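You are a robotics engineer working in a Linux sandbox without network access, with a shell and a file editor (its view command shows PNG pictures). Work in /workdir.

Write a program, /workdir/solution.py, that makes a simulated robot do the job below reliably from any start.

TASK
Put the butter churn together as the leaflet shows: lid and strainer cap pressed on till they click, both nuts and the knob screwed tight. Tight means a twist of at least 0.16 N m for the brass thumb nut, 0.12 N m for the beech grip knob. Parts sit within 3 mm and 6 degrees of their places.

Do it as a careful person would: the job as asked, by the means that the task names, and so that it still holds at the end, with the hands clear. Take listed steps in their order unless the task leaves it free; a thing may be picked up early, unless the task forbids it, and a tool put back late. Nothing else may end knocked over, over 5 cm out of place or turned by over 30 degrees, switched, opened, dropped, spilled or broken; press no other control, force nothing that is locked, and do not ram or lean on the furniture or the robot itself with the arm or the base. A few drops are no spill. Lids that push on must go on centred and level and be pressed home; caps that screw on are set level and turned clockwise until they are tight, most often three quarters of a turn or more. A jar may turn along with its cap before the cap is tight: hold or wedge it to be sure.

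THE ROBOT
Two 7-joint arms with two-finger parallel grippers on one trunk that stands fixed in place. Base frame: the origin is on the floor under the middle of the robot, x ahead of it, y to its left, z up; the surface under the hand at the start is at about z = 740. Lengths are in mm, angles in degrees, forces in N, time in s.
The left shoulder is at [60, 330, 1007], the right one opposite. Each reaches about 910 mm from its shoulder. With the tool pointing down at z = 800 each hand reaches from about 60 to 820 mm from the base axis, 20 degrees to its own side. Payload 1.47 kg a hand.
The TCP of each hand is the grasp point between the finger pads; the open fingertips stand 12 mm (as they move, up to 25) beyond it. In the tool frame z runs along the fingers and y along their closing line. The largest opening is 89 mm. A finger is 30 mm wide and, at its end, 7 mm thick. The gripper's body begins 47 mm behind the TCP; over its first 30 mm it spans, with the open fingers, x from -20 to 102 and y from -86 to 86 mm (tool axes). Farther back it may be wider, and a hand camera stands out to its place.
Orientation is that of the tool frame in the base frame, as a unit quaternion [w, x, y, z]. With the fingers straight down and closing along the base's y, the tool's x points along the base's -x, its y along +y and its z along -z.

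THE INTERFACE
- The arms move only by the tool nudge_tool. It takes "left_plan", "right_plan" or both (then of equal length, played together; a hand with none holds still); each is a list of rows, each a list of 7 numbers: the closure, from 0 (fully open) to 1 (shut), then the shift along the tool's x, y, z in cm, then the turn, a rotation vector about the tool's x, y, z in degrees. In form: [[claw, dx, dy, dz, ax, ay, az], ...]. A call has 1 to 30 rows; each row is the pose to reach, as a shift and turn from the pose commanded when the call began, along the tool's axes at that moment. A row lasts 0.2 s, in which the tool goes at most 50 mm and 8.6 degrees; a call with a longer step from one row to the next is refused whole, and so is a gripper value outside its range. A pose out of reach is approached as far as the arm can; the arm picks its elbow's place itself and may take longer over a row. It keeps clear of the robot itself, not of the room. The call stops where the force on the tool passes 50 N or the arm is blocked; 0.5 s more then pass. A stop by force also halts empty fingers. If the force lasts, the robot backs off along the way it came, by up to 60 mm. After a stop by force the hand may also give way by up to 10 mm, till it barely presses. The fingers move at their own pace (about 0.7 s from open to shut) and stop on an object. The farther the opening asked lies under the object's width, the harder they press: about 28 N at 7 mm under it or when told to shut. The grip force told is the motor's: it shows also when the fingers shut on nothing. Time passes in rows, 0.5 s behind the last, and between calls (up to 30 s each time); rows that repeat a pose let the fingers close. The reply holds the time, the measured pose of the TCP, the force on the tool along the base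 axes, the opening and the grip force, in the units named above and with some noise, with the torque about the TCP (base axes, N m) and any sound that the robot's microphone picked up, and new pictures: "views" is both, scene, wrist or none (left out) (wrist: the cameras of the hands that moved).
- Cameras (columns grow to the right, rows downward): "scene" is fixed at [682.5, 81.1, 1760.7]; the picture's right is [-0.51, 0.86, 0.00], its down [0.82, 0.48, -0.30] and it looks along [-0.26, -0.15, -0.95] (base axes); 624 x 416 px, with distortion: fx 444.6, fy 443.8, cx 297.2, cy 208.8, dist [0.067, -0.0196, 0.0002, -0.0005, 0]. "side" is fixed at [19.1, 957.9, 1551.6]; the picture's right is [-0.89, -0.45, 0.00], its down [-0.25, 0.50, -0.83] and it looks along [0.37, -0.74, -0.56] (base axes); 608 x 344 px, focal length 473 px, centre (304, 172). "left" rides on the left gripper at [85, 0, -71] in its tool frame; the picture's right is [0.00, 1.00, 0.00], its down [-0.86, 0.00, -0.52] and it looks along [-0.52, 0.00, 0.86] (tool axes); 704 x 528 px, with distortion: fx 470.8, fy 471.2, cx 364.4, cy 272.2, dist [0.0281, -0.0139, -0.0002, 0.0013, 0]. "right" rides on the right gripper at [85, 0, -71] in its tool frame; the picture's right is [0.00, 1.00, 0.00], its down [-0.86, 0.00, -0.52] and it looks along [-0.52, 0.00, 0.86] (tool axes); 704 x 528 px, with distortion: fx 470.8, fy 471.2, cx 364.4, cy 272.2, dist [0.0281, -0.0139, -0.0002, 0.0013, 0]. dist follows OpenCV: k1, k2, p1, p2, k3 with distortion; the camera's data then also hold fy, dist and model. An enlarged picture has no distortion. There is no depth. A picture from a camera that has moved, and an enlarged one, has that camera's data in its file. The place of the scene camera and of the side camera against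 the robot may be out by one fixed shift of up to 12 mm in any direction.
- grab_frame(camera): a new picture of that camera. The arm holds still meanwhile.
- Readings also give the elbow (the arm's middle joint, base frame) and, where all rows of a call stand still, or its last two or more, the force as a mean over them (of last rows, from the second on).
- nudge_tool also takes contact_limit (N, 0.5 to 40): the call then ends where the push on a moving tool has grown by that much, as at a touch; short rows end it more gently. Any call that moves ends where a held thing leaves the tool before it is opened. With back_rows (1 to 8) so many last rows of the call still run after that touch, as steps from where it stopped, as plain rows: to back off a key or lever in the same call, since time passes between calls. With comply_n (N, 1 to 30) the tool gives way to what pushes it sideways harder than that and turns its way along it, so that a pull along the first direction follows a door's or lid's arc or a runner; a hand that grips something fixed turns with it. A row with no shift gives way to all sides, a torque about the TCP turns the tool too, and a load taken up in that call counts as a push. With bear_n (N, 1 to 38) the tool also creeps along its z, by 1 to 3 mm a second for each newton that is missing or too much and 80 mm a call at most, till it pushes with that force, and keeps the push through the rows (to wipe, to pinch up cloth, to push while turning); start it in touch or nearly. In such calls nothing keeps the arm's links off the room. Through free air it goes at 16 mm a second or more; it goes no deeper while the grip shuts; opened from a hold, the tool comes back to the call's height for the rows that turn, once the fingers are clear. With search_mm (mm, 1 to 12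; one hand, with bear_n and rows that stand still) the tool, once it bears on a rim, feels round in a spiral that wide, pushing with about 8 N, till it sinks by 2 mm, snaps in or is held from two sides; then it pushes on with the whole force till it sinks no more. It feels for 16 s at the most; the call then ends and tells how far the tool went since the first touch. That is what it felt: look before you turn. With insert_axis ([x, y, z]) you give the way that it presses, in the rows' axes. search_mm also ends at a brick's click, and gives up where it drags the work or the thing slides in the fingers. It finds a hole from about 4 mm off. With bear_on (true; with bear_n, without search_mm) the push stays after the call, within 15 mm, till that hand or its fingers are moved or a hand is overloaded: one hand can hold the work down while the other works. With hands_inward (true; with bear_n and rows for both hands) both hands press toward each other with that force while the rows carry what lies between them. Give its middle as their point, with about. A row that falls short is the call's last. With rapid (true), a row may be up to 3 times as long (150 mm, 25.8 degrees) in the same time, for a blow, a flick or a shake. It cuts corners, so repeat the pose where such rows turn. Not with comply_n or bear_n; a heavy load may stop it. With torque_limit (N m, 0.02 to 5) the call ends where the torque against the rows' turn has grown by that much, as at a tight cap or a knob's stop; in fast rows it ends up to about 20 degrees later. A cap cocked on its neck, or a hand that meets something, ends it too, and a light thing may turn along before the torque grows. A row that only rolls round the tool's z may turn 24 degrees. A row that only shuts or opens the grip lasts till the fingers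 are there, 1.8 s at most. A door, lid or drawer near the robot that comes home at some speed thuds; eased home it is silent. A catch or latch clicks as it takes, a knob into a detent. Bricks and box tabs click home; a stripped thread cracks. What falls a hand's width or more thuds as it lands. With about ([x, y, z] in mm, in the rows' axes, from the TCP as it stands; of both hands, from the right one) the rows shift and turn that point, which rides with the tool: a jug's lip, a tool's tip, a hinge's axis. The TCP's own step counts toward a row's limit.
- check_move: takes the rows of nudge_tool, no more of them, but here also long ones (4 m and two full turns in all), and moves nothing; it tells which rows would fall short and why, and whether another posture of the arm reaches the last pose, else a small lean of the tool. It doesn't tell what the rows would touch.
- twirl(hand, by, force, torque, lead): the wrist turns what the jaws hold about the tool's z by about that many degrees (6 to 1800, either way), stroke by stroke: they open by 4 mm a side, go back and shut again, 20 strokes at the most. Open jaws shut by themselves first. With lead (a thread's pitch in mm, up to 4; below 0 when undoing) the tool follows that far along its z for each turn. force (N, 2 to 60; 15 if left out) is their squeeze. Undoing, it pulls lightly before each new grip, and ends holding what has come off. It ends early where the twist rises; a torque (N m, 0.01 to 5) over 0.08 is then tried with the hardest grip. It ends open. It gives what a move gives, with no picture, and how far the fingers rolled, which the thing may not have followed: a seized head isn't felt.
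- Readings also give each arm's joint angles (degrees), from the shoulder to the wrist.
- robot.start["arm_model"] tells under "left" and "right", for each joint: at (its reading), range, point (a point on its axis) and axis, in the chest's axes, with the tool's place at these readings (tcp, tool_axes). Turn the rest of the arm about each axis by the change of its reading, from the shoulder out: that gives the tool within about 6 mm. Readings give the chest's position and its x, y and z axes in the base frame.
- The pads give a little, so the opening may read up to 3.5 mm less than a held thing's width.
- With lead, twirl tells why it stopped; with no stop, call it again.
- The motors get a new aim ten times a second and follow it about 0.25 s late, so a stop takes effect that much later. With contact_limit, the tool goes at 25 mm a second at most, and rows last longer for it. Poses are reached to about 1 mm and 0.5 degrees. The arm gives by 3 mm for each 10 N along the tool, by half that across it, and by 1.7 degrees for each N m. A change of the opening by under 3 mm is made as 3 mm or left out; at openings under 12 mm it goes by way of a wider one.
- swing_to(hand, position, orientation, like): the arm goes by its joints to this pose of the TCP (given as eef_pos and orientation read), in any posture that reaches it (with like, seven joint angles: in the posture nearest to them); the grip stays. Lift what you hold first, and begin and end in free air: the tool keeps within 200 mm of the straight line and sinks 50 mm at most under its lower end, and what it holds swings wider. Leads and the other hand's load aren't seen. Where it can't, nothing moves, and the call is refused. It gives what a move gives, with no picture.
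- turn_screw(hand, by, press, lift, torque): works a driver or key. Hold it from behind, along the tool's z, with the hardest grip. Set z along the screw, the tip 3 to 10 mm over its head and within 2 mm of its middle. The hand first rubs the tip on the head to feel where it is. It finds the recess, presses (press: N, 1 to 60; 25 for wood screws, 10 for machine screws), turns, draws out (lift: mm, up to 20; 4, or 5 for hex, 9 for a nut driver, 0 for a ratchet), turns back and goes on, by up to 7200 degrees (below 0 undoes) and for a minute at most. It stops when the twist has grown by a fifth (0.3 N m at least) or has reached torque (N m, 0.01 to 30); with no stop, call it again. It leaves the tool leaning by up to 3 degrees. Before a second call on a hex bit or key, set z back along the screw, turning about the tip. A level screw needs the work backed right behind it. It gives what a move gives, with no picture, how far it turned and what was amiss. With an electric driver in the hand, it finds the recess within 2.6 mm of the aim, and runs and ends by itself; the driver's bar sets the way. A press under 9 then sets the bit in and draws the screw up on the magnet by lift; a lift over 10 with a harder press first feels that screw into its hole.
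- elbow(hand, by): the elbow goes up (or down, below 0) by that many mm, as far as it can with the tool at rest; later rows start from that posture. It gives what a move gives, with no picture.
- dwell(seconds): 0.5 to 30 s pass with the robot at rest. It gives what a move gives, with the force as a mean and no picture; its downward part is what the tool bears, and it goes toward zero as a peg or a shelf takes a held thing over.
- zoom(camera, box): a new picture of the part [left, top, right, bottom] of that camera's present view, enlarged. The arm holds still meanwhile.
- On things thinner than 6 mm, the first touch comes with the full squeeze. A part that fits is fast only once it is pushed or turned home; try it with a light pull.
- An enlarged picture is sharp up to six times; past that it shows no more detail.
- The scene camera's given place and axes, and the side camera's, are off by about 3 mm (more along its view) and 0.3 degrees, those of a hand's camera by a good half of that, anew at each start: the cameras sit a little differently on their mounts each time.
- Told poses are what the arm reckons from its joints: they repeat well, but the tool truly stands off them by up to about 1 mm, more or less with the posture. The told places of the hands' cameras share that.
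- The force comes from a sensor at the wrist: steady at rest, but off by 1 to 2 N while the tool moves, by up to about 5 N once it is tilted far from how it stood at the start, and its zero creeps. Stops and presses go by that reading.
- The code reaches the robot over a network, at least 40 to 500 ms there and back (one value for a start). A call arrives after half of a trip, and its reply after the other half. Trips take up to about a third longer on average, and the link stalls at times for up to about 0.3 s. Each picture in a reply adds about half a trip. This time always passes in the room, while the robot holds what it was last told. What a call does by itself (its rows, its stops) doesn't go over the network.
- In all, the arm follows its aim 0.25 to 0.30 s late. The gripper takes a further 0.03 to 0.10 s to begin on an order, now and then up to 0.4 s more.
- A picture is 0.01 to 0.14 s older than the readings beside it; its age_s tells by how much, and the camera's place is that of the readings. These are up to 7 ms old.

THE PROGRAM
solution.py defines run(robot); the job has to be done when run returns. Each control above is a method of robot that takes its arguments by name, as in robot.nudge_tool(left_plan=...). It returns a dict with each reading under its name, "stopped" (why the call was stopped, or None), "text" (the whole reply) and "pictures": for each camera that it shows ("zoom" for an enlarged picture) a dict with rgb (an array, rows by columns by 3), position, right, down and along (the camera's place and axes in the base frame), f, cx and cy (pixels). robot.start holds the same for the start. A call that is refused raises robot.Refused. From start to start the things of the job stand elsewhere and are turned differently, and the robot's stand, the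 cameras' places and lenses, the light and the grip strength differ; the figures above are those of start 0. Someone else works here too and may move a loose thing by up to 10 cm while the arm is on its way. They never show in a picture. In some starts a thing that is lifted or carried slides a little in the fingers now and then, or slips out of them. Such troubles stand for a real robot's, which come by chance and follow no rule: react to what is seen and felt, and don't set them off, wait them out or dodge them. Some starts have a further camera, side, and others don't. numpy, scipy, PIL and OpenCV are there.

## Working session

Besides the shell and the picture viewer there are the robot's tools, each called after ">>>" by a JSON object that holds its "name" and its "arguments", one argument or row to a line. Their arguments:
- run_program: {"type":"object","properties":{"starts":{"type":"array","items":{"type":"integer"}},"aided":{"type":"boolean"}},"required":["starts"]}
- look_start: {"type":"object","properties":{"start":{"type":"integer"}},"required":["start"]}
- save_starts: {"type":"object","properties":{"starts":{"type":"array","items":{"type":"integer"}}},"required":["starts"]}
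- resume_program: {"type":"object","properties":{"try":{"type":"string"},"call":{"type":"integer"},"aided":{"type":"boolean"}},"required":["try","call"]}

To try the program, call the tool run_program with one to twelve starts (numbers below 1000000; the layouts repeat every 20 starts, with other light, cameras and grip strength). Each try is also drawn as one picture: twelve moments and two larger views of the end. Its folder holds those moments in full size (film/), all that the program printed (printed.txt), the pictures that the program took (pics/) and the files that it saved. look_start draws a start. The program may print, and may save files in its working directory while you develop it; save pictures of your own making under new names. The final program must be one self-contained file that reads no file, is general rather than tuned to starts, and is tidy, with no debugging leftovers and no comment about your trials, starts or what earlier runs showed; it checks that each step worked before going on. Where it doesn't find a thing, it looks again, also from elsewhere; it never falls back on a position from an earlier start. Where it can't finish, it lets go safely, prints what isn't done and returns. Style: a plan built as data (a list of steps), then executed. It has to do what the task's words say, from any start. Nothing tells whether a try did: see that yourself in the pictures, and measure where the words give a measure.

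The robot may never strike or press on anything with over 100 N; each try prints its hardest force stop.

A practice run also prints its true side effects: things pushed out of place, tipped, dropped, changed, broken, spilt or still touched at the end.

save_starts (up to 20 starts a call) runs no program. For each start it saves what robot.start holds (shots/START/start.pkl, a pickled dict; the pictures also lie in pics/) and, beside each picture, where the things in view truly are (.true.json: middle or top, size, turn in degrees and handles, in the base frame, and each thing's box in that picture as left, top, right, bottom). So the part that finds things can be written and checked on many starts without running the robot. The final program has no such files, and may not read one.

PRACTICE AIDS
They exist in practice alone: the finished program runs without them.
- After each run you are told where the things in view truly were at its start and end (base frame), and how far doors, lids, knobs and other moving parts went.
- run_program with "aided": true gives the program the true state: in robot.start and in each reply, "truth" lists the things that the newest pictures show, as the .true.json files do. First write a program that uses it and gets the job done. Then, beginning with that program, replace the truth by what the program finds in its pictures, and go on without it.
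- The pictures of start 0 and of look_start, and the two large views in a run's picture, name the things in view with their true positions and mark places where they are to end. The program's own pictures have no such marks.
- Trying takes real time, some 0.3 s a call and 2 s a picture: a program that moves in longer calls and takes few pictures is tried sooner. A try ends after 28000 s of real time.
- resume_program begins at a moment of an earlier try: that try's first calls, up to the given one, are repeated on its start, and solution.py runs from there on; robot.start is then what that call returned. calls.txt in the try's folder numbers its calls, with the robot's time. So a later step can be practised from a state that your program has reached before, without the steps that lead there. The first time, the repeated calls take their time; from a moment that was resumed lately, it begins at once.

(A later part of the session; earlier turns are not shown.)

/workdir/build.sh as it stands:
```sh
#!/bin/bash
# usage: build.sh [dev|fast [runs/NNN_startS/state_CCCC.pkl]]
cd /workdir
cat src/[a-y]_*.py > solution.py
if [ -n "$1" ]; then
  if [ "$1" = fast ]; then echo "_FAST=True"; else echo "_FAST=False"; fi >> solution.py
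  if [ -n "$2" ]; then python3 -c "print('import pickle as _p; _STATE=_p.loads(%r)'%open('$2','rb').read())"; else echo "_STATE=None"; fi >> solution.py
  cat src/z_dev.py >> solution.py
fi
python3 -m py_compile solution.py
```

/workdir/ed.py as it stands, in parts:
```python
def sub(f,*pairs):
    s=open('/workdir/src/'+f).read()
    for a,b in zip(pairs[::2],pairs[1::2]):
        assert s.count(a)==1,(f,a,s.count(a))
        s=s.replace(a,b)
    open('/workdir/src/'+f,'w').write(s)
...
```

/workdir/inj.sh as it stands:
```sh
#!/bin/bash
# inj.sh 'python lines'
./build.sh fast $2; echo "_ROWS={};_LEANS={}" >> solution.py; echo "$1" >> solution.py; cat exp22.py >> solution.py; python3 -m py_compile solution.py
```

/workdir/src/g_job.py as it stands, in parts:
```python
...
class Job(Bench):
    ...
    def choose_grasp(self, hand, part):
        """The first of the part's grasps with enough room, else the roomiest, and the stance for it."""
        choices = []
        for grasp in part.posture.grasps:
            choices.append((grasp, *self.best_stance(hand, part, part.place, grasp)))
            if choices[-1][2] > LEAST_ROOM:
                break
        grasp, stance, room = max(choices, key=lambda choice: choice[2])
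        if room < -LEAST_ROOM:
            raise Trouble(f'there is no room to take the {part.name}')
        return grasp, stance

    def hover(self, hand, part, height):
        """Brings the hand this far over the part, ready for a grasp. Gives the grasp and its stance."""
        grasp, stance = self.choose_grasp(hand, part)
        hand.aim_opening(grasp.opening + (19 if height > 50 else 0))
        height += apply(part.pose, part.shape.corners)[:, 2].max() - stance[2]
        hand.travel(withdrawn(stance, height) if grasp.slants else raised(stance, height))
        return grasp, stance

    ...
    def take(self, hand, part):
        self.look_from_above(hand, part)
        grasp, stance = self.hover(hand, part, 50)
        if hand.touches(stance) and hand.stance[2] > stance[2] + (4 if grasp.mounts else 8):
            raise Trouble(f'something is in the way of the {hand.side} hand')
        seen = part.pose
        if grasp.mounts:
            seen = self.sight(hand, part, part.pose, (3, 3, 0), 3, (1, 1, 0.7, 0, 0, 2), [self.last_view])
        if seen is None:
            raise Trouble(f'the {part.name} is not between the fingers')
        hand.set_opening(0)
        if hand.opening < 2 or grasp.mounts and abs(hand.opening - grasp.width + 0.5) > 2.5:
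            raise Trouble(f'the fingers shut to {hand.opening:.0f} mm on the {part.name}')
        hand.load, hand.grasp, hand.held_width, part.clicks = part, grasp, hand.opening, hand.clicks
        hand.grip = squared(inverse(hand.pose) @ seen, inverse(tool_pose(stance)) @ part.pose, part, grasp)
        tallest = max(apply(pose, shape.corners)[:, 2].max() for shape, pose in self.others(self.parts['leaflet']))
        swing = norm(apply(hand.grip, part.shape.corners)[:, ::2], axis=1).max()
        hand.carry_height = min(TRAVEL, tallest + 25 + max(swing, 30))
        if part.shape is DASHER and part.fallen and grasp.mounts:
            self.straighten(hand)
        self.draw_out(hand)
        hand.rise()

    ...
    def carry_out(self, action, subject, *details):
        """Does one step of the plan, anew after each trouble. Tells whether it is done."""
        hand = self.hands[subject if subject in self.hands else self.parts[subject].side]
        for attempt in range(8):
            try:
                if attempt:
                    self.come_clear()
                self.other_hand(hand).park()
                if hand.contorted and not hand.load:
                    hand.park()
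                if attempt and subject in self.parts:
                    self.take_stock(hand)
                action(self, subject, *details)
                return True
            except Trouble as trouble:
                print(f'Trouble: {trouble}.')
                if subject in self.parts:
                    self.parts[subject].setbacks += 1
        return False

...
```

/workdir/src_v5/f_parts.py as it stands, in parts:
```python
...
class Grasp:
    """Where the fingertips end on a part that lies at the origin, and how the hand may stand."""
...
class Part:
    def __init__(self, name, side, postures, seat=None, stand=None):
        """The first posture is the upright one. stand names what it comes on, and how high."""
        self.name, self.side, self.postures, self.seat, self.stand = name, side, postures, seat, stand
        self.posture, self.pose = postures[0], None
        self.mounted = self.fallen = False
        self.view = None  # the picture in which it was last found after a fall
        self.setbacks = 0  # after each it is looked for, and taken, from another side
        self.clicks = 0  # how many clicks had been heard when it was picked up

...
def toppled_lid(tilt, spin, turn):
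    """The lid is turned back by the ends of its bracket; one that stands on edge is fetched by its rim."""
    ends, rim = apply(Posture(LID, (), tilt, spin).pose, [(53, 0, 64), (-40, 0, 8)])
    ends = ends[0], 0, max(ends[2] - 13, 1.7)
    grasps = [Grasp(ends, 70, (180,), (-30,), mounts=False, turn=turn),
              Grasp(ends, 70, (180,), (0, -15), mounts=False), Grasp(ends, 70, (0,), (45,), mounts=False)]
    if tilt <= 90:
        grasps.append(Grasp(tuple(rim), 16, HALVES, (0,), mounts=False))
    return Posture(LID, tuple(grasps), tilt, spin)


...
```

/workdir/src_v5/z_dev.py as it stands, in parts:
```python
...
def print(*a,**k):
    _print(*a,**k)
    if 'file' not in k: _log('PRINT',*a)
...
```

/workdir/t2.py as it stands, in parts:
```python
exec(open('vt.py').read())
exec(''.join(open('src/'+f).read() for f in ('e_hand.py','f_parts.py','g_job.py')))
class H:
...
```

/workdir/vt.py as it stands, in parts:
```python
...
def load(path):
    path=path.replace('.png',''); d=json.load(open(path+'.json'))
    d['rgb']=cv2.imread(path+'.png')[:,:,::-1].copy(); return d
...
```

```bash
cd /workdir; python3 - <<'E'
from ed import *
sub('f_parts.py',"Grasp(ends, 70, (180,), (0, -15), mounts=False)","Grasp(ends, 70, (180,), (-8, -15), mounts=False)",
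"""        self.clicks = 0  # how many""","""        self.tried = []  # the grasps that have failed on it since it was last picked up
        self.clicks = 0  # how many""")
sub('g_job.py',"""        \"\"\"The first of the part's grasps with enough room, else the roomiest, and the stance for it.\"\"\"
        choices = []
        for grasp in part.posture.grasps:
""","""        \"\"\"The first of the part's grasps with enough room, else the roomiest, and the stance for it.

        A grasp that has failed twice comes last.
        \"\"\"
        choices = []
        for grasp in sorted(part.posture.grasps, key=lambda grasp: part.tried.count(grasp) // 2):
""","""        grasp, stance = self.hover(hand, part, 50)
""","""        grasp, stance = self.hover(hand, part, 50)
        part.tried.append(grasp)
""","""        hand.load, hand.grasp, hand.held_width, part.clicks = part, grasp, hand.opening, hand.clicks
""","""        hand.load, hand.grasp, hand.held_width = part, grasp, hand.opening
        part.tried, part.clicks = [], hand.clicks
""","for attempt in range(8):","for attempt in range(10):")
E
./lg 061_start223 150 | grep -B3 -A8 "not between" | grep -E "wheel"; ./lg 061_start220 150 | grep -A22 "SLIP" | grep -v none | cut -c1-130; grep -h -B1 "not between" runs/0{45,59,60,61}*/log.txt | grep MISS | cut -c1-140
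```

```text
 156 274 sight crank wheel 0.84 [638.3 -164.9 740.8 -94.4 0. ] 
 156 274 choose crank wheel tilt 0 [18.0] [636.1 -193.3 821.9 -94.4 0. ]
 159 281 MISS crank wheel 0.49 [638.3 -164.9 741. -94.4 0. ] 
 159 281 PRINT Trouble: the crank wheel is not between the fingers.
 170 296 none crank wheel 0.08 [638.3 -164.9 740.8 -94.4 0. ] 
 171 296 found crank wheel 0.83 [592.1 -218.1 740.5 -95.7 0. ] 
 175 296 STEP put_on ('crank wheel',)
 478 834 SLIP knob [551.5 120.1 1059.6 242.6 -0.3] nudge_tool
 478 834 left [] the held thing left the tool; ['heard: thud'] [551.5 120.1 1059.6 242.6 -0.3] F [0.1 0. 0.6] w 0.0 J [19. 11. 5. 
 478 834 PRINT Trouble: the knob slipped out of the fingers.
 484 841 found lid 0.86 [532.1 13. 871. -86.8 0. ] 
 485 841 found block 0.58 [434.8 204.6 739.7 83.5 0. ] 
 486 841 MISS knob 0.12 [542.1 47.7 887.1 -86.9 0.1] 
 487 841 found knob 0.09 0.78 [496.8 379.2 749.3 58.7 80. ] 
 487 841 STEP put_on ('knob',)
 487 841 choose knob tilt 80 [18.0] [522.5 421.5 770.3 238.7 -25. ]
 490 852 found knob 0.10 0.77 0.80 0.80 0.80 0.80 [496.9 380.4 749.4 59.4 80. ] 
 490 852 choose knob tilt 80 [18.0] [522. 423. 770.5 239.4 -25. ]
 493 859 took knob w 30.0 drawn [0. 0. 0.]
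 495 864 free_spot (([500. , 392.8, 793.4, 90. , 55.1]), 0, ([500. , 380. , 740. , -90.1, 0. ]))
 499 876 left ['contact_limit'] touch[] [500.3 392.6 794.8 90. 55. ] F [1.9 -0.4 0.4] w 29.5 J [-3. 37. -30. 111. 60. 88. -156.]
 502 880 choose knob tilt 0 [18.0] [500. 380. 795.6 239.9 0. ]
 507 891 found knob 0.87 0.13 [502.9 380.8 740.8 -91.7 0. ] 
 507 891 choose knob tilt 0 [18.0] [502.9 380.8 796.4 238.3 0. ]
 510 896 sight knob 0.80 [503. 381. 741.3 -91.5 0. ] 
 511 898 took knob w 29.5 drawn [0. 0. 0.]
 516 907 grip knob 0.81 d [-0.1 0. 0.1] [0.1 -0.1 0. ] at [0.3 0. 24.3] w 29.5 F 27.8 [542.5 47.7 944.9 -56.9 0.5] 
 517 907 sight lid 0.92 [532.2 13.1 870.9 -87. 0. ] 
 520 914 left ['contact_limit'] touch[] [542.5 47.8 948.9 272.8 0.2] F [-0.1 0.3 1. ] w 29.5 J [3. 21. 32. 97. -12. 66. 131.]
 521 914 grip knob 0.80 d [-0. 0.1 0.2] [-0.1 -0. 0. ] at [0.3 0. 24.3] w 29.5 F 27.5 [542.3 48.4 893.5 -56.9 0.3] 
 140   239   MISS  pinion 0.47 [ 480.6 -148.7  740.4    7.2    0. ] guess [ 480.6 -148.8  740.3    7.2    0. ] 
 463   789   MISS  strainer cap 0.51 [589.  326.7 741.3   2.5   0. ] guess [588.8 326.8 741.    2.4   0. ] 
 416   767   MISS  strainer cap 0.51 [436.4 299.4 740.6   0.6   0. ] guess [436.4 299.4 740.6   0.6   0. ] 
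 136   249   MISS  pinion 0.49 [468.  -96.4 740.3   5.4   0. ] guess [468.  -96.1 740.    5.4   0. ] 
 159   281   MISS  crank wheel 0.49 [ 638.3 -164.9  741.   -94.4    0. ] guess [ 638.3 -164.9  740.8  -94.4    0. ] 
```

```bash
cd /workdir; ./build.sh fast runs/061_start221/state_0083.pkl; echo "del PLAN[3:]" >> solution.py
```

```text
(no output)
```

>>> {"name": "resume_program", "arguments": {
  "try": "061_start221",
  "call": 83,
  "aided": true
}}

```text
start 221: the program ran to its end; ended at 304 s after 100 calls; force stops 0; side effects: none; picture: runs/062_start221/film.png
truly, at the start (base frame, mm): glass churn jar middle [523.0, 17.0, 811.0], turned -96.0 degrees; beech dasher middle [463.0, 158.0, 828.0], turned -48.0 degrees; brass washer middle [533.0, -271.0, 755.0], turned -84.0 degrees; brass pinion middle [439.0, -172.0, 748.0], turned -114.0 degrees; crank wheel middle [526.0, -146.0, 795.0], turned -94.0 degrees; red bearing bar middle [375.0, -124.0, 749.0], turned 33.0 degrees; red churn lid middle [628.0, 282.0, 786.0], turned -89.0 degrees; brass thumb nut middle [586.0, -245.0, 748.0], turned -108.0 degrees; brass thumb nut middle [526.0, -331.0, 748.0], turned -101.0 degrees; white strainer cap middle [378.0, 259.0, 748.0], turned -63.0 degrees; beech grip knob middle [510.0, 333.0, 768.0], turned -97.0 degrees; dasher block middle [463.0, 158.0, 753.0], turned -68.0 degrees; washer rest middle [533.0, -271.0, 747.0], turned -84.0 degrees
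truly, at the end (base frame, mm): glass churn jar middle [523.0, 17.0, 811.0], turned -96.0 degrees; beech dasher middle [523.0, 17.0, 830.0], turned 2.0 degrees; brass washer middle [523.0, 17.0, 892.0], turned 3.0 degrees; brass pinion middle [439.0, -172.0, 748.0], turned -114.0 degrees; crank wheel middle [526.0, -146.0, 795.0], turned -94.0 degrees; red bearing bar middle [375.0, -124.0, 749.0], turned 33.0 degrees; red churn lid middle [523.0, 12.0, 917.0], turned -88.0 degrees; brass thumb nut middle [586.0, -245.0, 748.0], turned -108.0 degrees; brass thumb nut middle [526.0, -331.0, 748.0], turned -101.0 degrees; white strainer cap middle [378.0, 259.0, 748.0], turned -63.0 degrees; beech grip knob middle [510.0, 333.0, 768.0], turned -97.0 degrees; washer rest middle [533.0, -271.0, 747.0], turned -84.0 degrees; dasher block middle [462.0, 158.0, 753.0], turned -68.0 degrees
Trouble: the lid slipped out of the fingers.
The churn is put together.
```

```bash
cd /workdir; ./lg 062_start221 200 | grep -v -E "found (jar|block|knob|strainer)|none" | sed 's/ J \[.*//; s/F \[.*w / w /' | head -32
```

```text
 84 134 STEP put_on ('lid',)
 84 134 choose lid tilt 90 [-25.6, 14.6] [597.2 193.5 761.4 76.7 -8. ]
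 87 140 found lid 0.11 0.23 0.71 0.11 [611.4 258.7 805.8 11.2 90.1] TRUE [601.1 219.4 740. -102. 90. ]
 87 140 choose lid tilt 90 [-25.8, 14.4] [596.5 193.9 761.6 76.8 -8.1]
 91 153 took lid w 70.0 drawn [0. 0. 0.]
 93 157 SLIP lid [596.4 192.4 936.1 76.6 -8.1] nudge_tool
 93 157 left [] the held thing left the tool; [] [596.4 192.4 936.1 76.6 -8.1]  w 0.0
 93 157 PRINT Trouble: the lid slipped out of the fingers.
 107 170 MISS lid 0.13 [523.2 16.8 899.7 -11.3 0. ] TRUE [636. 329.4 740. -101. 0. ]
 108 170 found lid 0.73 0.10 0.13 0.27 [636. 328.8 740.3 -100.9 0. ] TRUE [636. 329.4 740. -101. 0. ]
 108 170 STEP put_on ('lid',)
 108 170 choose lid tilt 0 [18.0] [626. 276.7 807.7 169.1 0. ]
 111 186 found lid 0.81 0.73 0.73 0.73 0.73 0.11 0.14 0.18 [636.2 328.3 740.4 -100.9 0. ] TRUE [636. 329.4 740. -101. 0. ]
 111 186 choose lid tilt 0 [18.0] [626.2 276.2 807.8 169.1 0. ]
 114 194 sight lid 0.85 [636.2 328.2 740.6 -100.9 0. ] TRUE [636. 329.4 740. -101. 0. ]
 115 196 took lid w 25.9 drawn [0. 0. 0.]
 120 203 grip lid 0.87 d [-0.1 0.1 -0.3] [0.1 0.1 0.1] at [-0. 0. 25.4] w 25.9 F 27.7 [523.4 137. 953.8 -88.2 0.1] TRUE [522.8 138.5 953. -88. 0. ]
 121 203 sight jar 0.42 [523.3 16.4 739.7 2. 0. ] TRUE [523. 17. 740. -96. 0.]
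 125 217 left ['contact_limit'] touch[] [525.8 -36.8 939.6 182.4 -0. ]  w 25.9
 126 217 grip lid 0.86 d [-0.1 0.1 -0.4] [0. 0.2 0.1] at [-0. 0. 25.4] w 25.9 F 28.0 [523.4 16. 872.4 -87.6 0.1] TRUE [522.8 17.5 871. -88. 0. ]
 126 217 miss ('lid', ([0.1, -0.3, 2.3]))
 126 217 lower_onto ('lid', True, 'off', ([0.1, -0.3, 2.3]), ([525.8, -37. , 939.9, 182.5, -0. ]), ([0.3, 0.3, -1.5]))
 130 222 sight lid 0.84 [523.5 16.1 872.2 -87.6 0.1] TRUE [522.8 17.5 871. -88. 0. ]
 131 224 STEP press_home ('lid', 16, 19.5, 360)
 137 237 left ['contact_limit'] touch[] [524.1 16.2 917. 272.2 -0. ]  w 15.7
 146 246 left [] ['heard: snap'] [524.4 16.1 915.8 272.4 -0.3]  w 16.4
 149 249 sight lid 0.84 [523.3 17. 871. -87.3 0.1] TRUE [522.8 17.5 870. -88. 0. ]
 153 258 STEP put_on ('washer',)
 153 258 choose washer tilt 0 [9.5] [533.3 -270.1 776.8 -173.6 0. ]
 156 262 sight washer 0.86 [533.9 -270.8 754.5 96. 0. ] TRUE [533. -271. 754. -84. 0.]
 156 262 choose washer tilt 0 [10.4] [533.9 -270.8 777. -174. 0. ]
 159 266 sight washer 0.87 [534.1 -270.7 754.9 95.9 0. ] TRUE [533. -271. 754. -84. 0.]
```

```bash
cd /workdir; ./inj.sh "_DROPS=('washer','pinion','bearing bar','first nut','second nut','strainer cap','knob'); _ROWS={n:(8,30) for n in _DROPS}; _LEANS={n:[0,0,20] for n in _DROPS}"; ./lg 061_start222 | grep -E "STEP|took|grip" | sed -n 8,16p | cut -c1-60; sed -n '/^1[0-2][0-9] /p' runs/061_start222/calls.txt | head -0
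```

```text
 66 112 took lid w 26.0 drawn [0. 0. 0.]
 71 120 grip lid 0.89 d [-0. 0. 0.] [0.2 -0.1 0. ] at [0.4 0
 77 134 grip lid 0.86 d [-0. -0. 0.1] [0.2 -0. 0. ] at [0.4 
 82 141 STEP press_home ('lid', 16, 19.5, 360)
 105 178 STEP put_on ('washer',)
 112 190 took washer w 22.1 drawn [0. 0. 0.]
 117 199 grip washer 0.91 d [0.1 0. -0. ] [-0. -0.2 0. ] at 
 122 208 grip washer 0.83 d [0.1 0.1 0. ] [-0. -0.1 0. ] at 
 128 215 STEP put_on ('pinion',)
```

>>> {"name": "run_program", "arguments": {
  "starts": [300,301,302,303,304,305],
  "aided": true
}}

```text
start 300: the program ran to its end; ended at 1859 s after 959 calls; force stops 0; side effects: ch bearing on the floor; picture: runs/063_start300/film.png
truly, at the start (base frame, mm): glass churn jar middle [532.0, 14.0, 811.0], turned -103.0 degrees; beech dasher middle [439.0, 204.0, 828.0], turned -76.0 degrees; brass washer middle [582.0, -298.0, 755.0], turned -59.0 degrees; brass pinion middle [453.0, -189.0, 748.0], turned -87.0 degrees; crank wheel middle [615.0, -184.0, 795.0], turned -106.0 degrees; red bearing bar middle [382.0, -248.0, 749.0], turned 28.0 degrees; red churn lid middle [594.0, 211.0, 786.0], turned -90.0 degrees; brass thumb nut middle [522.0, -236.0, 748.0], turned -106.0 degrees; brass thumb nut middle [462.0, -284.0, 748.0], turned -97.0 degrees; white strainer cap middle [469.0, 339.0, 748.0], turned -98.0 degrees; beech grip knob middle [574.0, 337.0, 768.0], turned -126.0 degrees; dasher block middle [439.0, 204.0, 753.0], turned -96.0 degrees; washer rest middle [582.0, -298.0, 747.0], turned -59.0 degrees
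truly, at the end (base frame, mm): glass churn jar middle [533.0, 14.0, 811.0], turned -102.0 degrees; beech dasher middle [533.0, 14.0, 830.0], turned -87.0 degrees; brass washer middle [534.0, 14.0, 892.0], turned 57.0 degrees; brass pinion middle [534.0, 14.0, 901.0], turned -178.0 degrees; crank wheel middle [537.0, -54.0, 925.0], turned -177.0 degrees; red bearing bar middle [-445.0, -736.0, 10.0], turned 125.0 degrees; red churn lid middle [533.0, 9.0, 917.0], turned -87.0 degrees; brass thumb nut middle [512.0, -40.0, 966.0], turned -128.0 degrees; brass thumb nut middle [560.0, -38.0, 966.0], turned 107.0 degrees; white strainer cap middle [498.0, 26.0, 895.0], turned -25.0 degrees; beech grip knob middle [543.0, 49.0, 920.0], turned -36.0 degrees; dasher block middle [439.0, 204.0, 753.0], turned -96.0 degrees; washer rest middle [582.0, -299.0, 747.0], turned -59.0 degrees
Trouble: the washer slipped out of the fingers.
Trouble: the pinion slipped out of the fingers.
Trouble: the bearing bar slipped out of the fingers.
Trouble: the bearing bar cannot be made out from above.
Trouble: the right hand was stopped: the pose is out of reach.
Trouble: the right hand was stopped: the pose is out of reach.
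Trouble: the bearing bar cannot be made out from above.
GIVEUP bearing bar
Trouble: the first nut slipped out of the fingers.
Trouble: the second nut slipped out of the fingers.
Trouble: the strainer cap slipped out of the fingers.
Trouble: the knob slipped out of the fingers.
The churn is put together.

start 301: the program ran to its end; ended at 2366 s after 1184 calls; force stops 1, the hardest at 56 N; side effects: ch bearing on the floor; ch nut1 on the floor; ch knob is still touched; picture: runs/063_start301/film.png
truly, at the start (base frame, mm): glass churn jar middle [523.0, 17.0, 811.0], turned -96.0 degrees; beech dasher middle [462.0, 158.0, 828.0], turned -48.0 degrees; brass washer middle [533.0, -271.0, 755.0], turned -84.0 degrees; brass pinion middle [439.0, -171.0, 748.0], turned -114.0 degrees; crank wheel middle [526.0, -146.0, 795.0], turned -94.0 degrees; red bearing bar middle [376.0, -124.0, 749.0], turned 33.0 degrees; red churn lid middle [628.0, 283.0, 786.0], turned -89.0 degrees; brass thumb nut middle [586.0, -245.0, 748.0], turned -108.0 degrees; brass thumb nut middle [526.0, -330.0, 748.0], turned -101.0 degrees; white strainer cap middle [378.0, 260.0, 748.0], turned -63.0 degrees; beech grip knob middle [510.0, 333.0, 768.0], turned -97.0 degrees; washer rest middle [533.0, -271.0, 747.0], turned -84.0 degrees; dasher block middle [462.0, 158.0, 753.0], turned -68.0 degrees; leaflet middle [765.0, -37.0, 873.0], turned -91.0 degrees
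truly, at the end (base frame, mm): glass churn jar middle [523.0, 17.0, 811.0], turned -95.0 degrees; beech dasher middle [523.0, 16.0, 830.0], turned -4.0 degrees; brass washer middle [523.0, 17.0, 892.0], turned -79.0 degrees; brass pinion middle [523.0, 17.0, 901.0], turned -7.0 degrees; crank wheel middle [526.0, -51.0, 925.0], turned 1.0 degrees; red bearing bar middle [-235.0, -312.0, 13.0], turned -45.0 degrees; red churn lid middle [523.0, 12.0, 917.0], turned -88.0 degrees; brass thumb nut middle [535.0, -123.0, 748.0], turned -178.0 degrees; brass thumb nut middle [493.0, -454.0, 12.0], turned 161.0 degrees; white strainer cap middle [487.0, 30.0, 895.0], turned -111.0 degrees; beech grip knob middle [498.0, 196.0, 1062.0], turned -46.0 degrees; dasher block middle [462.0, 159.0, 753.0], turned -68.0 degrees; washer rest middle [532.0, -267.0, 747.0], turned -84.0 degrees; leaflet middle [766.0, -37.0, 873.0], turned -90.0 degrees
Trouble: the lid slipped out of the fingers.
Trouble: something is in the way of the left hand.
Trouble: the washer slipped out of the fingers.
Trouble: the washer slipped out of the fingers.
Trouble: the washer slipped out of the fingers.
Trouble: the pinion slipped out of the fingers.
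Trouble: the bearing bar slipped out of the fingers.
Trouble: the first nut slipped out of the fingers.
Trouble: the lid is not found.
Trouble: something is in the way of the right hand.
GIVEUP first nut
Trouble: the seat of the second nut is out of reach.
Trouble: the second nut slipped out of the fingers.
Trouble: the second nut is not found.
GIVEUP second nut
Trouble: the strainer cap slipped out of the fingers.
Trouble: the strainer cap slipped out of the fingers.
Trouble: the knob slipped out of the fingers.
Trouble: the left hand was stopped: stopped in row 3 (left hand): the force on the tool passed its limit at 56 N (the readings are from after the stop); the commanded pose is now the measured one.
Trouble: swing_to was refused: it found no way there; nothing moved.
Trouble: swing_to was refused: it found no way there; nothing moved.
Trouble: swing_to was refused: it found no way there; nothing moved.
GIVEUP knob
Trouble: swing_to was refused: it found no way there; nothing moved.
Trouble: swing_to was refused: it found no way there; nothing moved.
Trouble: swing_to was refused: it found no way there; nothing moved.
Trouble: swing_to was refused: it found no way there; nothing moved.
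Trouble: swing_to was refused: it found no way there; nothing moved.
Trouble: swing_to was refused: it found no way there; nothing moved.
The churn is put together.

start 302: the program ran to its end; ended at 1132 s after 656 calls; force stops 0; side effects: none; picture: runs/063_start302/film.png
truly, at the start (base frame, mm): glass churn jar middle [510.0, 39.0, 811.0], turned -95.0 degrees; beech dasher middle [493.0, 227.0, 828.0], turned -95.0 degrees; brass washer middle [694.0, -306.0, 755.0], turned -67.0 degrees; brass pinion middle [479.0, -148.0, 748.0], turned -83.0 degrees; crank wheel middle [610.0, -161.0, 795.0], turned -94.0 degrees; red bearing bar middle [382.0, -207.0, 749.0], turned 14.0 degrees; red churn lid middle [628.0, 244.0, 786.0], turned -91.0 degrees; brass thumb nut middle [450.0, -292.0, 748.0], turned -107.0 degrees; brass thumb nut middle [475.0, -341.0, 748.0], turned -61.0 degrees; white strainer cap middle [558.0, 362.0, 748.0], turned -72.0 degrees; beech grip knob middle [387.0, 365.0, 768.0], turned -94.0 degrees; dasher block middle [493.0, 227.0, 753.0], turned -115.0 degrees
truly, at the end (base frame, mm): glass churn jar middle [511.0, 39.0, 811.0], turned -94.0 degrees; beech dasher middle [511.0, 39.0, 830.0], turned -87.0 degrees; brass washer middle [510.0, 39.0, 892.0], turned 65.0 degrees; brass pinion middle [511.0, 38.0, 901.0], turned -87.0 degrees; crank wheel middle [514.0, -29.0, 925.0], turned 79.0 degrees; red bearing bar middle [514.0, -14.0, 951.0], turned -87.0 degrees; red churn lid middle [511.0, 34.0, 917.0], turned -87.0 degrees; brass thumb nut middle [502.0, -35.0, 748.0], turned -51.0 degrees; brass thumb nut middle [490.0, -16.0, 966.0], turned 154.0 degrees; white strainer cap middle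 [475.0, 51.0, 895.0], turned -176.0 degrees; beech grip knob middle [521.0, 73.0, 920.0], turned -170.0 degrees; dasher block middle [493.0, 227.0, 753.0], turned -115.0 degrees
Trouble: the washer slipped out of the fingers.
Trouble: the pinion slipped out of the fingers.
Trouble: the bearing bar slipped out of the fingers.
Trouble: the first nut slipped out of the fingers.
Trouble: the second nut slipped out of the fingers.
Trouble: there is no room to take the second nut.
Trouble: there is no room to take the second nut.
Trouble: there is no room to take the second nut.
Trouble: there is no room to take the second nut.
GIVEUP second nut
Trouble: the strainer cap slipped out of the fingers.
Trouble: the knob slipped out of the fingers.
The churn is put together.

start 303: the program ran to its end; ended at 2183 s after 1208 calls; force stops 0; side effects: ch nut0 on the floor; picture: runs/063_start303/film.png
truly, at the start (base frame, mm): glass churn jar middle [519.0, 27.0, 811.0], turned -104.0 degrees; beech dasher middle [393.0, 186.0, 828.0], turned -77.0 degrees; brass washer middle [629.0, -327.0, 755.0], turned -78.0 degrees; brass pinion middle [367.0, -34.0, 748.0], turned -110.0 degrees; crank wheel middle [636.0, -176.0, 795.0], turned -94.0 degrees; red bearing bar middle [551.0, -129.0, 749.0], turned 19.0 degrees; red churn lid middle [614.0, 208.0, 786.0], turned -80.0 degrees; brass thumb nut middle [482.0, -278.0, 748.0], turned -101.0 degrees; brass thumb nut middle [531.0, -273.0, 748.0], turned -112.0 degrees; white strainer cap middle [442.0, 301.0, 748.0], turned -60.0 degrees; beech grip knob middle [514.0, 398.0, 768.0], turned -64.0 degrees; dasher block middle [393.0, 186.0, 753.0], turned -97.0 degrees; washer rest middle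 [629.0, -327.0, 747.0], turned -78.0 degrees
truly, at the end (base frame, mm): glass churn jar middle [519.0, 27.0, 811.0], turned -104.0 degrees; beech dasher middle [519.0, 27.0, 830.0], turned -85.0 degrees; brass washer middle [520.0, 28.0, 892.0], turned -88.0 degrees; brass pinion middle [520.0, 27.0, 901.0], turned -84.0 degrees; crank wheel middle [522.0, -40.0, 925.0], turned -18.0 degrees; red bearing bar middle [522.0, -26.0, 951.0], turned 92.0 degrees; red churn lid middle [519.0, 22.0, 917.0], turned -88.0 degrees; brass thumb nut middle [-1439.0, 2321.0, 12.0], turned 101.0 degrees; brass thumb nut middle [497.0, -27.0, 966.0], turned -109.0 degrees; white strainer cap middle [484.0, 40.0, 895.0], turned -20.0 degrees; beech grip knob middle [492.0, 725.0, 756.0], turned 157.0 degrees; dasher block middle [392.0, 186.0, 753.0], turned -97.0 degrees; washer rest middle [625.0, -328.0, 747.0], turned -76.0 degrees
Trouble: the washer slipped out of the fingers.
Trouble: the pinion slipped out of the fingers.
Trouble: the bearing bar slipped out of the fingers.
Trouble: the first nut slipped out of the fingers.
Trouble: the second nut slipped out of the fingers.
Trouble: the second nut is not found.
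Trouble: the second nut is not found.
GIVEUP second nut
Trouble: the strainer cap slipped out of the fingers.
Trouble: the knob slipped out of the fingers.
Trouble: the knob slipped out of the fingers.
Trouble: the knob is not found.
GIVEUP knob
The churn is put together.

start 304: the program ran to its end; ended at 1552 s after 853 calls; force stops 0; side effects: none; picture: runs/063_start304/film.png
truly, at the start (base frame, mm): glass churn jar middle [481.0, 15.0, 811.0], turned -92.0 degrees; beech dasher middle [383.0, 223.0, 828.0], turned -80.0 degrees; brass washer middle [607.0, -257.0, 755.0], turned -105.0 degrees; brass pinion middle [456.0, -95.0, 748.0], turned -99.0 degrees; crank wheel middle [565.0, -127.0, 795.0], turned -112.0 degrees; red bearing bar middle [388.0, -164.0, 749.0], turned 15.0 degrees; red churn lid middle [625.0, 304.0, 786.0], turned -90.0 degrees; brass thumb nut middle [465.0, -250.0, 748.0], turned -98.0 degrees; brass thumb nut middle [399.0, -326.0, 748.0], turned -115.0 degrees; white strainer cap middle [505.0, 296.0, 748.0], turned -119.0 degrees; beech grip knob middle [406.0, 329.0, 768.0], turned -86.0 degrees; dasher block middle [383.0, 223.0, 753.0], turned -100.0 degrees; washer rest middle [607.0, -257.0, 747.0], turned -105.0 degrees
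truly, at the end (base frame, mm): glass churn jar middle [481.0, 15.0, 811.0], turned -92.0 degrees; beech dasher middle [481.0, 15.0, 830.0], turned -91.0 degrees; brass washer middle [484.0, -8.0, 893.0], turned 9.0 degrees; brass pinion middle [481.0, 14.0, 901.0], turned 179.0 degrees; crank wheel middle [479.0, -53.0, 925.0], turned 46.0 degrees; red bearing bar middle [480.0, -38.0, 951.0], turned 88.0 degrees; red churn lid middle [481.0, 10.0, 917.0], turned -92.0 degrees; brass thumb nut middle [503.0, -39.0, 966.0], turned -141.0 degrees; brass thumb nut middle [455.0, -38.0, 966.0], turned 171.0 degrees; white strainer cap middle [446.0, 30.0, 895.0], turned -51.0 degrees; beech grip knob middle [400.0, 546.0, 753.0], turned 98.0 degrees; dasher block middle [383.0, 224.0, 753.0], turned -98.0 degrees; washer rest middle [621.0, -263.0, 747.0], turned -103.0 degrees
Trouble: the washer slipped out of the fingers.
Trouble: the washer is not between the fingers.
Trouble: the washer is not between the fingers.
Trouble: the washer is not between the fingers.
Trouble: the washer is not between the fingers.
GIVEUP washer
Trouble: the pinion slipped out of the fingers.
Trouble: the bearing bar slipped out of the fingers.
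Trouble: the first nut slipped out of the fingers.
Trouble: the second nut slipped out of the fingers.
Trouble: the strainer cap slipped out of the fingers.
Trouble: the knob slipped out of the fingers.
Trouble: the knob slipped out of the fingers.
Trouble: the knob is not found.
GIVEUP knob
The churn is put together.

start 305: the program ran to its end; ended at 3119 s after 1549 calls; force stops 0; side effects: none; picture: runs/063_start305/film.png
truly, at the start (base frame, mm): glass churn jar middle [462.0, 33.0, 811.0], turned -92.0 degrees; beech dasher middle [443.0, 157.0, 828.0], turned -76.0 degrees; brass washer middle [616.0, -301.0, 755.0], turned -98.0 degrees; brass pinion middle [393.0, -83.0, 748.0], turned -101.0 degrees; crank wheel middle [628.0, -144.0, 795.0], turned -68.0 degrees; red bearing bar middle [533.0, -142.0, 749.0], turned 15.0 degrees; red churn lid middle [596.0, 242.0, 786.0], turned -98.0 degrees; brass thumb nut middle [449.0, -193.0, 748.0], turned -96.0 degrees; brass thumb nut middle [528.0, -256.0, 748.0], turned -117.0 degrees; white strainer cap middle [429.0, 301.0, 748.0], turned -107.0 degrees; beech grip knob middle [603.0, 363.0, 768.0], turned -81.0 degrees; dasher block middle [443.0, 157.0, 753.0], turned -96.0 degrees; washer rest middle [616.0, -301.0, 747.0], turned -98.0 degrees
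truly, at the end (base frame, mm): glass churn jar middle [462.0, 33.0, 811.0], turned -91.0 degrees; beech dasher middle [462.0, 33.0, 830.0], turned -88.0 degrees; brass washer middle [462.0, 33.0, 892.0], turned -131.0 degrees; brass pinion middle [203.0, 119.0, 54.0], turned 29.0 degrees; crank wheel middle [463.0, -35.0, 925.0], turned 11.0 degrees; red bearing bar middle [682.0, 402.0, 749.0], turned 64.0 degrees; red churn lid middle [462.0, 28.0, 917.0], turned -89.0 degrees; brass thumb nut middle [486.0, -20.0, 966.0], turned -166.0 degrees; brass thumb nut middle [438.0, -21.0, 966.0], turned -144.0 degrees; white strainer cap middle [427.0, 46.0, 895.0], turned -36.0 degrees; beech grip knob middle [496.0, 289.0, 767.0], turned 76.0 degrees; dasher block middle [443.0, 158.0, 753.0], turned -96.0 degrees; washer rest middle [616.0, -301.0, 747.0], turned -98.0 degrees
Trouble: the washer slipped out of the fingers.
Trouble: the pinion slipped out of the fingers.
Trouble: the pinion is not found.
Trouble: the pinion is not found.
GIVEUP pinion
Trouble: the bearing bar slipped out of the fingers.
Trouble: there is no room to take the bearing bar.
Trouble: there is no room to take the bearing bar.
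Trouble: there is no room to take the bearing bar.
Trouble: there is no room to take the bearing bar.
GIVEUP bearing bar
Trouble: the first nut slipped out of the fingers.
Trouble: the second nut slipped out of the fingers.
Trouble: the strainer cap slipped out of the fingers.
Trouble: the knob slipped out of the fingers.
Trouble: the knob cannot be made out from above.
Trouble: the knob cannot be made out from above.
Trouble: the knob cannot be made out from above.
Trouble: the knob cannot be made out from above.
GIVEUP knob
The churn is put together.
```

```bash
cd /workdir; for d in runs/0{48,59,60,61,62,63}*; do ./lg $(basename $d) 200 | awk -v r=$(basename $d) '/ took /{t=$2} /SLIP/{print r, $2-t" s", $0}' | sed 's/nudge_tool//' | cut -c1-100; done; for d in runs/063*; do ./lg $(basename $d) 200 | awk -v r=$(basename $d) '/ took /{t=$2} /INJECT/{print substr(r,10), $1, $2-t"s", $4,$5,$6,$7,$8,$9,$10,$11,$12}'; done | sed 's/low//; s/lean//' | paste - - | cut -c1-150
```

```text
048_start103 4 s  49 105 SLIP dasher [394.2 186.6 1052.7 192.9 -0. ] 
048_start133 4 s  75 126 SLIP lid [611.4 191.4 1063.8 183.6 0.1] 
048_start3 4 s  168 331 SLIP crank wheel [635.3 -192. 1065.5 -94.5 0.3] 
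048_start3 5 s  215 422 SLIP bearing bar [553.7 -134.6 1048.1 -251.4 -15.1] 
048_start3 4 s  258 528 SLIP bearing bar [579.5 -178.6 908. -147.2 0.1] 
048_start3 7 s  457 925 SLIP strainer cap [453.4 222.4 1033.8 195.1 0.1] 
059_start208 5 s  209 414 SLIP crank wheel [619.2 -183.8 1058.7 -59.1 0.1] 
059_start208 2 s  383 795 SLIP second nut [484.9 -353.2 799.1 -150.8 -0. ] 
060_start214 7 s  117 202 SLIP washer [611.2 -160.8 1018.2 -138.4 0.4] 
061_start220 7 s  478 834 SLIP knob [551.5 120.1 1059.6 242.6 -0.3] 
061_start221 4 s  69 113 SLIP lid [630. 235.2 1021.1 181.4 -0. ] 
062_start221 4 s  93 157 SLIP lid [596.4 192.4 936.1 76.6 -8.1] 
063_start301 3 s  73 127 SLIP lid [630.5 235.7 978.9 180.6 -0.2] 
063_start301 4 s  319 590 SLIP washer [577.6 -333. 1020.4 -19.7 0.1] 
063_start301 6 s  367 678 SLIP washer [549.2 -221.6 1016.2 -202. -0.2] 
063_start301 14 s  931 1869 SLIP strainer cap [376. 155.8 1085.8 59. 11.2] 
063_start303 6 s  999 1829 SLIP knob [520.8 297.5 1056.6 186.6 -0.1] 
063_start303 12 s 1036 1916 SLIP knob [499.9 211.5 1056.6 89.8 55. ] 
063_start304 5 s  686 1267 SLIP knob [499.5 223. 1058.4 275.9 -25.3] 
300 126 12s washer  -0.25757139022820563  995 [577.1 -277.1 1017.5 -294.4	300 186 9s pinion  -0.448734223728502  879 [453.8 -190.2 908.1 -147.1
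300 269 12s bearing bar  -0.24741689212706494  1019 [384.1 -249.1 1046.9	300 723 17s first nut  0.471766336503442  983 [512.8 -40.6 1011.5
300 752 12s second nut  0.1070036680493341  1004 [519.3 -142.7 1032.3	300 834 10s strainer cap  19.77750756224737  1002 [468.5 338.2 1033.8
300 905 12s knob  19.695929229072448  1001 [561.8 210.2 1056.2 204.1	301 288 10s washer  0.17827477785453733  890 [532.9 -271.4 912.1 -173.6
301 426 10s pinion  19.87904633596477  952 [437.7 -171.5 981.4 -23.4	301 523 11s bearing bar  -0.17508676560744132  912 [377.7 -124.5 940.9
301 562 15s first nut  -0.23887908076992134  1006 [535.4 -123.2 1036.	301 733 13s second nut  0.42002475597587313  1058 [470.9 -304.2 1086.7
301 905 12s strainer cap  0.2628967564758568  1002 [404. 204.9 1033.5	301 1040 11s knob  19.67572378206063  1002 [517.5 262.6 1058.1 180.2
302 123 12s washer  -0.01699990053962483  997 [686.9 -296.3 1018.5 -310.8	302 184 11s pinion  0.08532923779898985  990 [480.3 -150.9 1018. -173.
302 269 10s bearing bar  -0.06285078596377365  877 [382.8 -206.3 906.4	302 333 12s first nut  0.46049285067775575  1005 [476.6 -307.8 1033.1
302 397 11s second nut  -0.6570503324585036  1007 [493.7 -153.4 1036.7	302 494 12s strainer cap  19.957335411535606  1004 [524.3 235.3 1035.2
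302 599 15s knob  -0.09177743516748162  1002 [512.4 89.8 1057.4 265.1	303 123 9s washer  19.717722355212437  891 [628.9 -328. 912.4 -168.1
303 352 11s pinion  20.02280254307949  990 [366.8 -34.8 1018.5 -109.9	303 432 10s bearing bar  -15.384210443108318  987 [552.2 -135.4 1018.4
303 487 11s first nut  -0.07886068349989614  1001 [530.4 -273. 1030.3	303 591 13s second nut  19.885689556143014  1005 [510.4 -170.8 1034.6
303 895 12s strainer cap  0.28869248899574834  1003 [447.9 257.1 1034.1	304 131 16s washer  20.010808725419913  959 [481.6 14.3 979.7 -85.8
304 360 15s pinion  -14.942653541261313  990 [468.8 -39.4 1021.2 -181.	304 441 14s bearing bar  -0.172933023306581  1019 [447.9 -83. 1046.7
304 491 12s first nut  0.274870336864974  1001 [398.4 -326.4 1030.4	304 547 19s second nut  0.25283898422171336  982 [505.4 -39.4 1010.5
304 576 12s strainer cap  0.3588238977928282  1003 [494.9 249.8 1033.8	304 648 16s knob  0.03058817091206042  1002 [488.3 65.4 1058.5 260.8
305 125 13s washer  20.114215810549677  995 [505.6 -56.5 1016.6 -107.2	305 200 14s pinion  -14.968556928167233  990 [429.6 -21.9 1021.5 -151.3
305 573 13s bearing bar  -15.249351875465324  1023 [469.7 -19.2 1055.5	305 769 13s first nut  -0.32798872940962687  1007 [436.5 -20.1 1036.7
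305 797 10s second nut  0.07144660749307716  887 [450.4 -192.6 916.	305 883 15s strainer cap  -0.23200601018596856  1003 [428.5 47.9 1033.6
305 995 13s knob  0.07198503546182063  1002 [538.3 215.3 1058.1 210.8	
```

```bash
cd /workdir; ./lg 063_start301 250 | awk '$1>=1040' | grep -v -E "none|found (lid|block)" | sed 's/TRUE.*//' | head -30;  ./lg 063_start301 250 | awk '$1>=562 && $1<=735' | grep -v -E "none|found (lid|block|rest)" | sed 's/ J \[.*//' | head -40
```

```text
1040 2085 INJECT knob lean 19.67572378206063 low 1002 [517.5 262.6 1058.1 180.2 -0.3] 
1040 2085 PRINT Trouble: the knob slipped out of the fingers.
1056 2097 MISS knob 0.11 [533.9 52.1 896.8 -89. 0.4] 
1057 2097 found knob 0.11 0.75 [534. 238.4 749.1 148.7 80. ] 
1065 2132 STEP put_on ('knob',)
1068 2155 left swing_to ['hand', 'position', 'orientation', 'like'] [] [389.7 340.9 1084.6 159.8 0.1] F [0.3 0.3 0.4] w 0.0 J [37. -34. -28. 124. -15. 87. -6.]
1068 2155 choose knob tilt 80 [-inf, 11.9] [500.6 258.7 766.5 148.7 -0. ]
1071 2159 found knob 0.28 0.84 0.76 0.76 0.76 0.76 [535.7 238.4 749.4 148.6 80. ] 
1071 2159 choose knob tilt 80 [-inf, 12.2] [502.3 258.7 766.9 148.6 -0. ]
1074 2167 took knob w 29.6 drawn [0. 0. 0.]
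1076 2172 free_spot (([540. , 272.2, 766.6, 90. , -0.3]), 80, ([540. , 260. , 740. , 89.8, 0. ]))
1079 2181 left ['contact_limit'] touch[] [539.3 272.1 767.2 89.9 -0.2] F [0.4 0.6 0.7] w 29.6 J [38. 25. -31. 125. 22. 35. -99.]
1082 2185 choose knob tilt 80 [18.0] [540.1 282.4 769.9 269.8 -25. ]
1088 2198 found knob 0.10 0.84 [538.1 234.5 748.7 89.7 80. ] 
1088 2198 choose knob tilt 80 [18.0] [538.3 283.9 769.7 269.7 -25. ]
1091 2205 took knob w 29.6 drawn [0. 0. 0.]
1093 2210 free_spot (([560. , 252. , 791.7, 90. , 54.8]), 0, ([560., 240., 740., -90., 0.]))
1097 2224 left ['contact_limit'] touch[] [559.4 251. 793.5 90.4 54.9] F [0.4 0.6 0.7] w 29.6 J [105. -78. -108. 116. -26. 46. -86.]
1104 2237 choose knob tilt 0 [18.0] [560. 240. 795.6 240. 0. ]
1107 2242 found knob 0.87 0.20 [560.1 239.2 740.6 -90.2 0. ] 
1107 2242 choose knob tilt 0 [18.0] [560.1 239.2 796.2 239.8 0. ]
1110 2248 sight knob 0.82 [560.1 239.3 740.9 -90.6 0. ] 
1111 2250 took knob w 30.0 drawn [0. 0. 0.]
1115 2261 left [] the force on the tool passed i [] [503.4 21.9 1060.8 236.4 138.1] F [-1.9 1.7 4. ] w 30.0 J [76. 57. -25. 91. -91. 126. 129.]
1115 2261 PRINT Trouble: the left hand was stopped: the force on the tool passed its limit at 56 N (the readings are from after the stop); the commanded pose is now the measured one.
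1119 2272 left [] ['left hand out of reach, approached as far as the arm can: row 14 (row 14: joint 5, 6 at its end (1 is at the shoulder); short by 4.0 mm and 2.0 degrees)'] [343.3 316.5 1126. 44.7 9.9] F [0.6 0.2 0.4] w 29.6 J [54. -3. -54. 95. -17
1119 2272 SHORT left goal [330 340 1130 30 0] at [343.3 316.5 1126. 44.7 9.9] J [54. -3. -54. 95. -175. -94. 45.] clock: 2271.6 | left_eef_pos: [343.8, 315.6, 1126.2] | left_orientation: [-0.081, -0.379, 0.921, -0.034] | left_ft_force: [0.6, 0.2, 0.4
1131 2295 left [] ['left hand out of reach, approached as far as the arm can: row 7 (row 7: joint 5, 6 at its end (1 is at the shoulder); short by 21.0 mm and 2.0 degrees)'] [392.7 111.2 1131.2 8.2 -0.3] F [0.4 0.4 0. ] w 29.2 J [-136. -18. 164. 68. 
1131 2295 SHORT left goal [420 20 1130 0 0] at [392.7 111.2 1131.2 8.2 -0.3] J [-136. -18. 164. 68. -175. -95. 38.] clock: 2294.6 | left_eef_pos: [392.8, 111.4, 1131.2] | left_orientation: [0.003, -0.072, 0.997, -0.004] | left_ft_force: [0.4, 0.4, 0.
1132 2295 left [] ['left hand out of reach, approached as far as the arm can: row 1 (row 1: joint 5, 6 at its end (1 is at the shoulder); short by 26.0 mm and 2.0 degrees)'] [394.2 105.3 1130.7 7.7 -0.7] F [0.5 0.2 0.2] w 29.2 J [-136. -18. 164. 67. 
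 562 1043 INJECT first nut lean -0.23887908076992134 low 1006 [535.4 -123.2 1036. -103.8 -0.2] TRUE [535. -123. 740. -178. 0.]
 562 1043 PRINT Trouble: the first nut slipped out of the fingers.
 579 1055 found second nut 0.87 [478.5 -303.7 739.7 0.2 0. ] TRUE [479. -304. 740. -103. 0.]
 580 1055 MISS first nut 0.32 [499.4 -36.4 964. -89.1 0.2] TRUE [535. -123. 740. -178. 0.]
 581 1055 found first nut 0.82 0.37 0.43 [535.2 -122.4 740.1 0.2 0. ] TRUE [535. -123. 740. -178. 0.]
 634 1198 PRINT Trouble: the lid is not found.
 648 1227 found first nut 0.82 0.43 0.32 [535.9 -123.1 740. -0. 0. ] TRUE [535. -123. 740. -178. 0.]
 662 1262 found second nut 0.80 [478.4 -304.4 739.7 0.4 0. ] TRUE [479. -304. 740. -103. 0.]
 698 1357 STEP put_on ('first nut',)
 701 1374 choose first nut tilt 0 [18.0] [535.9 -123.1 769. -270. 0. ]
 704 1381 found first nut 0.86 0.82 0.82 0.82 0.82 0.32 0.53 0.27 [535.3 -123. 739.9 -0.2 0. ] TRUE [535. -123. 740. -178. 0.]
 704 1381 choose first nut tilt 0 [18.0] [535.3 -123. 768.8 -240.2 0. ]
 709 1393 right ['contact_limit'] touch[] [536.5 -123.1 810.1 -240.3 -0.5] F [-0.4 -0.1 3.9] w 34.5
 709 1393 PRINT Trouble: something is in the way of the right hand.
 709 1393 GIVEUP ('first nut',)
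 709 1393 PRINT GIVEUP first nut
 718 1408 STEP put_on ('second nut',)
 718 1408 choose second nut tilt 0 [18.0] [478.4 -304.4 768.7 -179.6 0. ]
 721 1412 sight second nut 0.93 [478.3 -304.2 739.9 0.1 0. ] TRUE [479. -304. 740. -103. 0.]
 721 1412 choose second nut tilt 0 [18.0] [478.3 -304.2 768.8 -179.9 0. ]
 724 1417 sight second nut 0.92 [478.3 -304.2 740. 0.1 0. ] TRUE [479. -304. 740. -103. 0.]
 725 1418 took second nut w 22.4 drawn [0. 0. 0.]
 727 1423 PRINT Trouble: the seat of the second nut is out of reach.
 731 1429 right [] ['heard: thud'] [470.9 -304.5 1086.7 -172.3 -0.3] F [0.1 -0.4 -0.6] w 30.4
 732 1431 right [] ['heard: thud, thud, thud'] [470.5 -304.5 1086.9 -172.4 0.4] F [0.2 -0.3 -0.7] w 0.0
 733 1431 INJECT second nut lean 0.42002475597587313 low 1058 [470.9 -304.2 1086.7 -172.7 0.4] TRUE [393. -419. -1. -19. 90.]
 733 1431 PRINT Trouble: the second nut slipped out of the fingers.
```

```bash
cd /workdir; awk '$1>=1097 && $1<=1120' runs/063_start301/calls.txt | tr '\n' ';'; echo; python3 - <<'E'
import pickle
s=pickle.load(open('/workdir/shots/1/start.pkl','rb'))
for j in s['arm_model']['left']['joints'] if 'joints' in s['arm_model']['left'] else s['arm_model']['left'].items(): print(j)
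E
grep -h "force on the tool passed" runs/0[4-6]*/log.txt | grep -v PRINT | sed 's/stopped in row//; s/nudge_tool//; s/  */ /g' | cut -c1-200; ls runs/063_start301/film
```

```text
1097 2223.6 s nudge_tool;1098 2224.8 s nudge_tool;1099 2226.3 s nudge_tool;1100 2228.1 s nudge_tool;1101 2229.7 s nudge_tool;1102 2232.0 s nudge_tool;1103 2235.4 s nudge_tool;1104 2236.7 s nudge_tool;1105 2239.9 s nudge_tool;1106 2242.2 s nudge_tool;1107 2242.2 s zoom;1108 2244.5 s nudge_tool;1109 2247.8 s nudge_tool;1110 2247.8 s zoom;1111 2249.7 s nudge_tool;1112 2251.9 s nudge_tool;1113 2254.3 s nudge_tool;1114 2260.1 s nudge_tool;1115 2261.3 s nudge_tool;1116 2262.5 s nudge_tool;1117 2263.8 s nudge_tool;1118 2268.0 s nudge_tool;1119 2271.6 s nudge_tool;1120 2275.1 s nudge_tool;
('at', [62.33, -12.29, -32.07, 112.96, -6.7, 77.63, -147.65])
('range', [[-175.0, 175.0], [-116.0, 118.0], [-175.0, 175.0], [-3.0, 181.0], [-175.0, 175.0], [-95.0, 178.0], [-175.0, 175.0]])
('point', [[60.0, 330.0, 0.0], [60.0, 330.0, 0.0], [31.0, 385.2, 286.3], [75.9, 359.7, 295.8], [377.5, 179.7, 297.2], [377.5, 179.7, 297.2], [441.7, 139.2, 200.2]])
('axis', [[0.0, 0.0, -1.0], [0.8856, 0.4644, 0.0], [0.0988, -0.1885, -0.9771], [0.5096, 0.8529, -0.113], [-0.8255, 0.5217, 0.2152], [0.5344, 0.8452, 0.0009], [0.0004, -0.0014, 1.0]])
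('slides', [False, False, False, False, False, False, False])
('tcp', [441.6, 139.4, 50.4])
('tool_axes', [[-1.0, -0.0007, 0.0004], [-0.0007, 1.0, 0.0014], [-0.0004, 0.0014, -1.0]])
1115 2261 left [] 3 (left hand): the force on the tool passed i [] [ 503.4 21.9 1060.8 236.4 138.1] F [-1.9 1.7 4. ] w 30.0 J [ 76. 57. -25. 91. -91. 126. 129.]
00_0s.png
01_71s.png
02_122s.png
03_265s.png
04_505s.png
05_670s.png
06_914s.png
07_1043s.png
08_1431s.png
09_1901s.png
10_2085s.png
11_2366s.png
```

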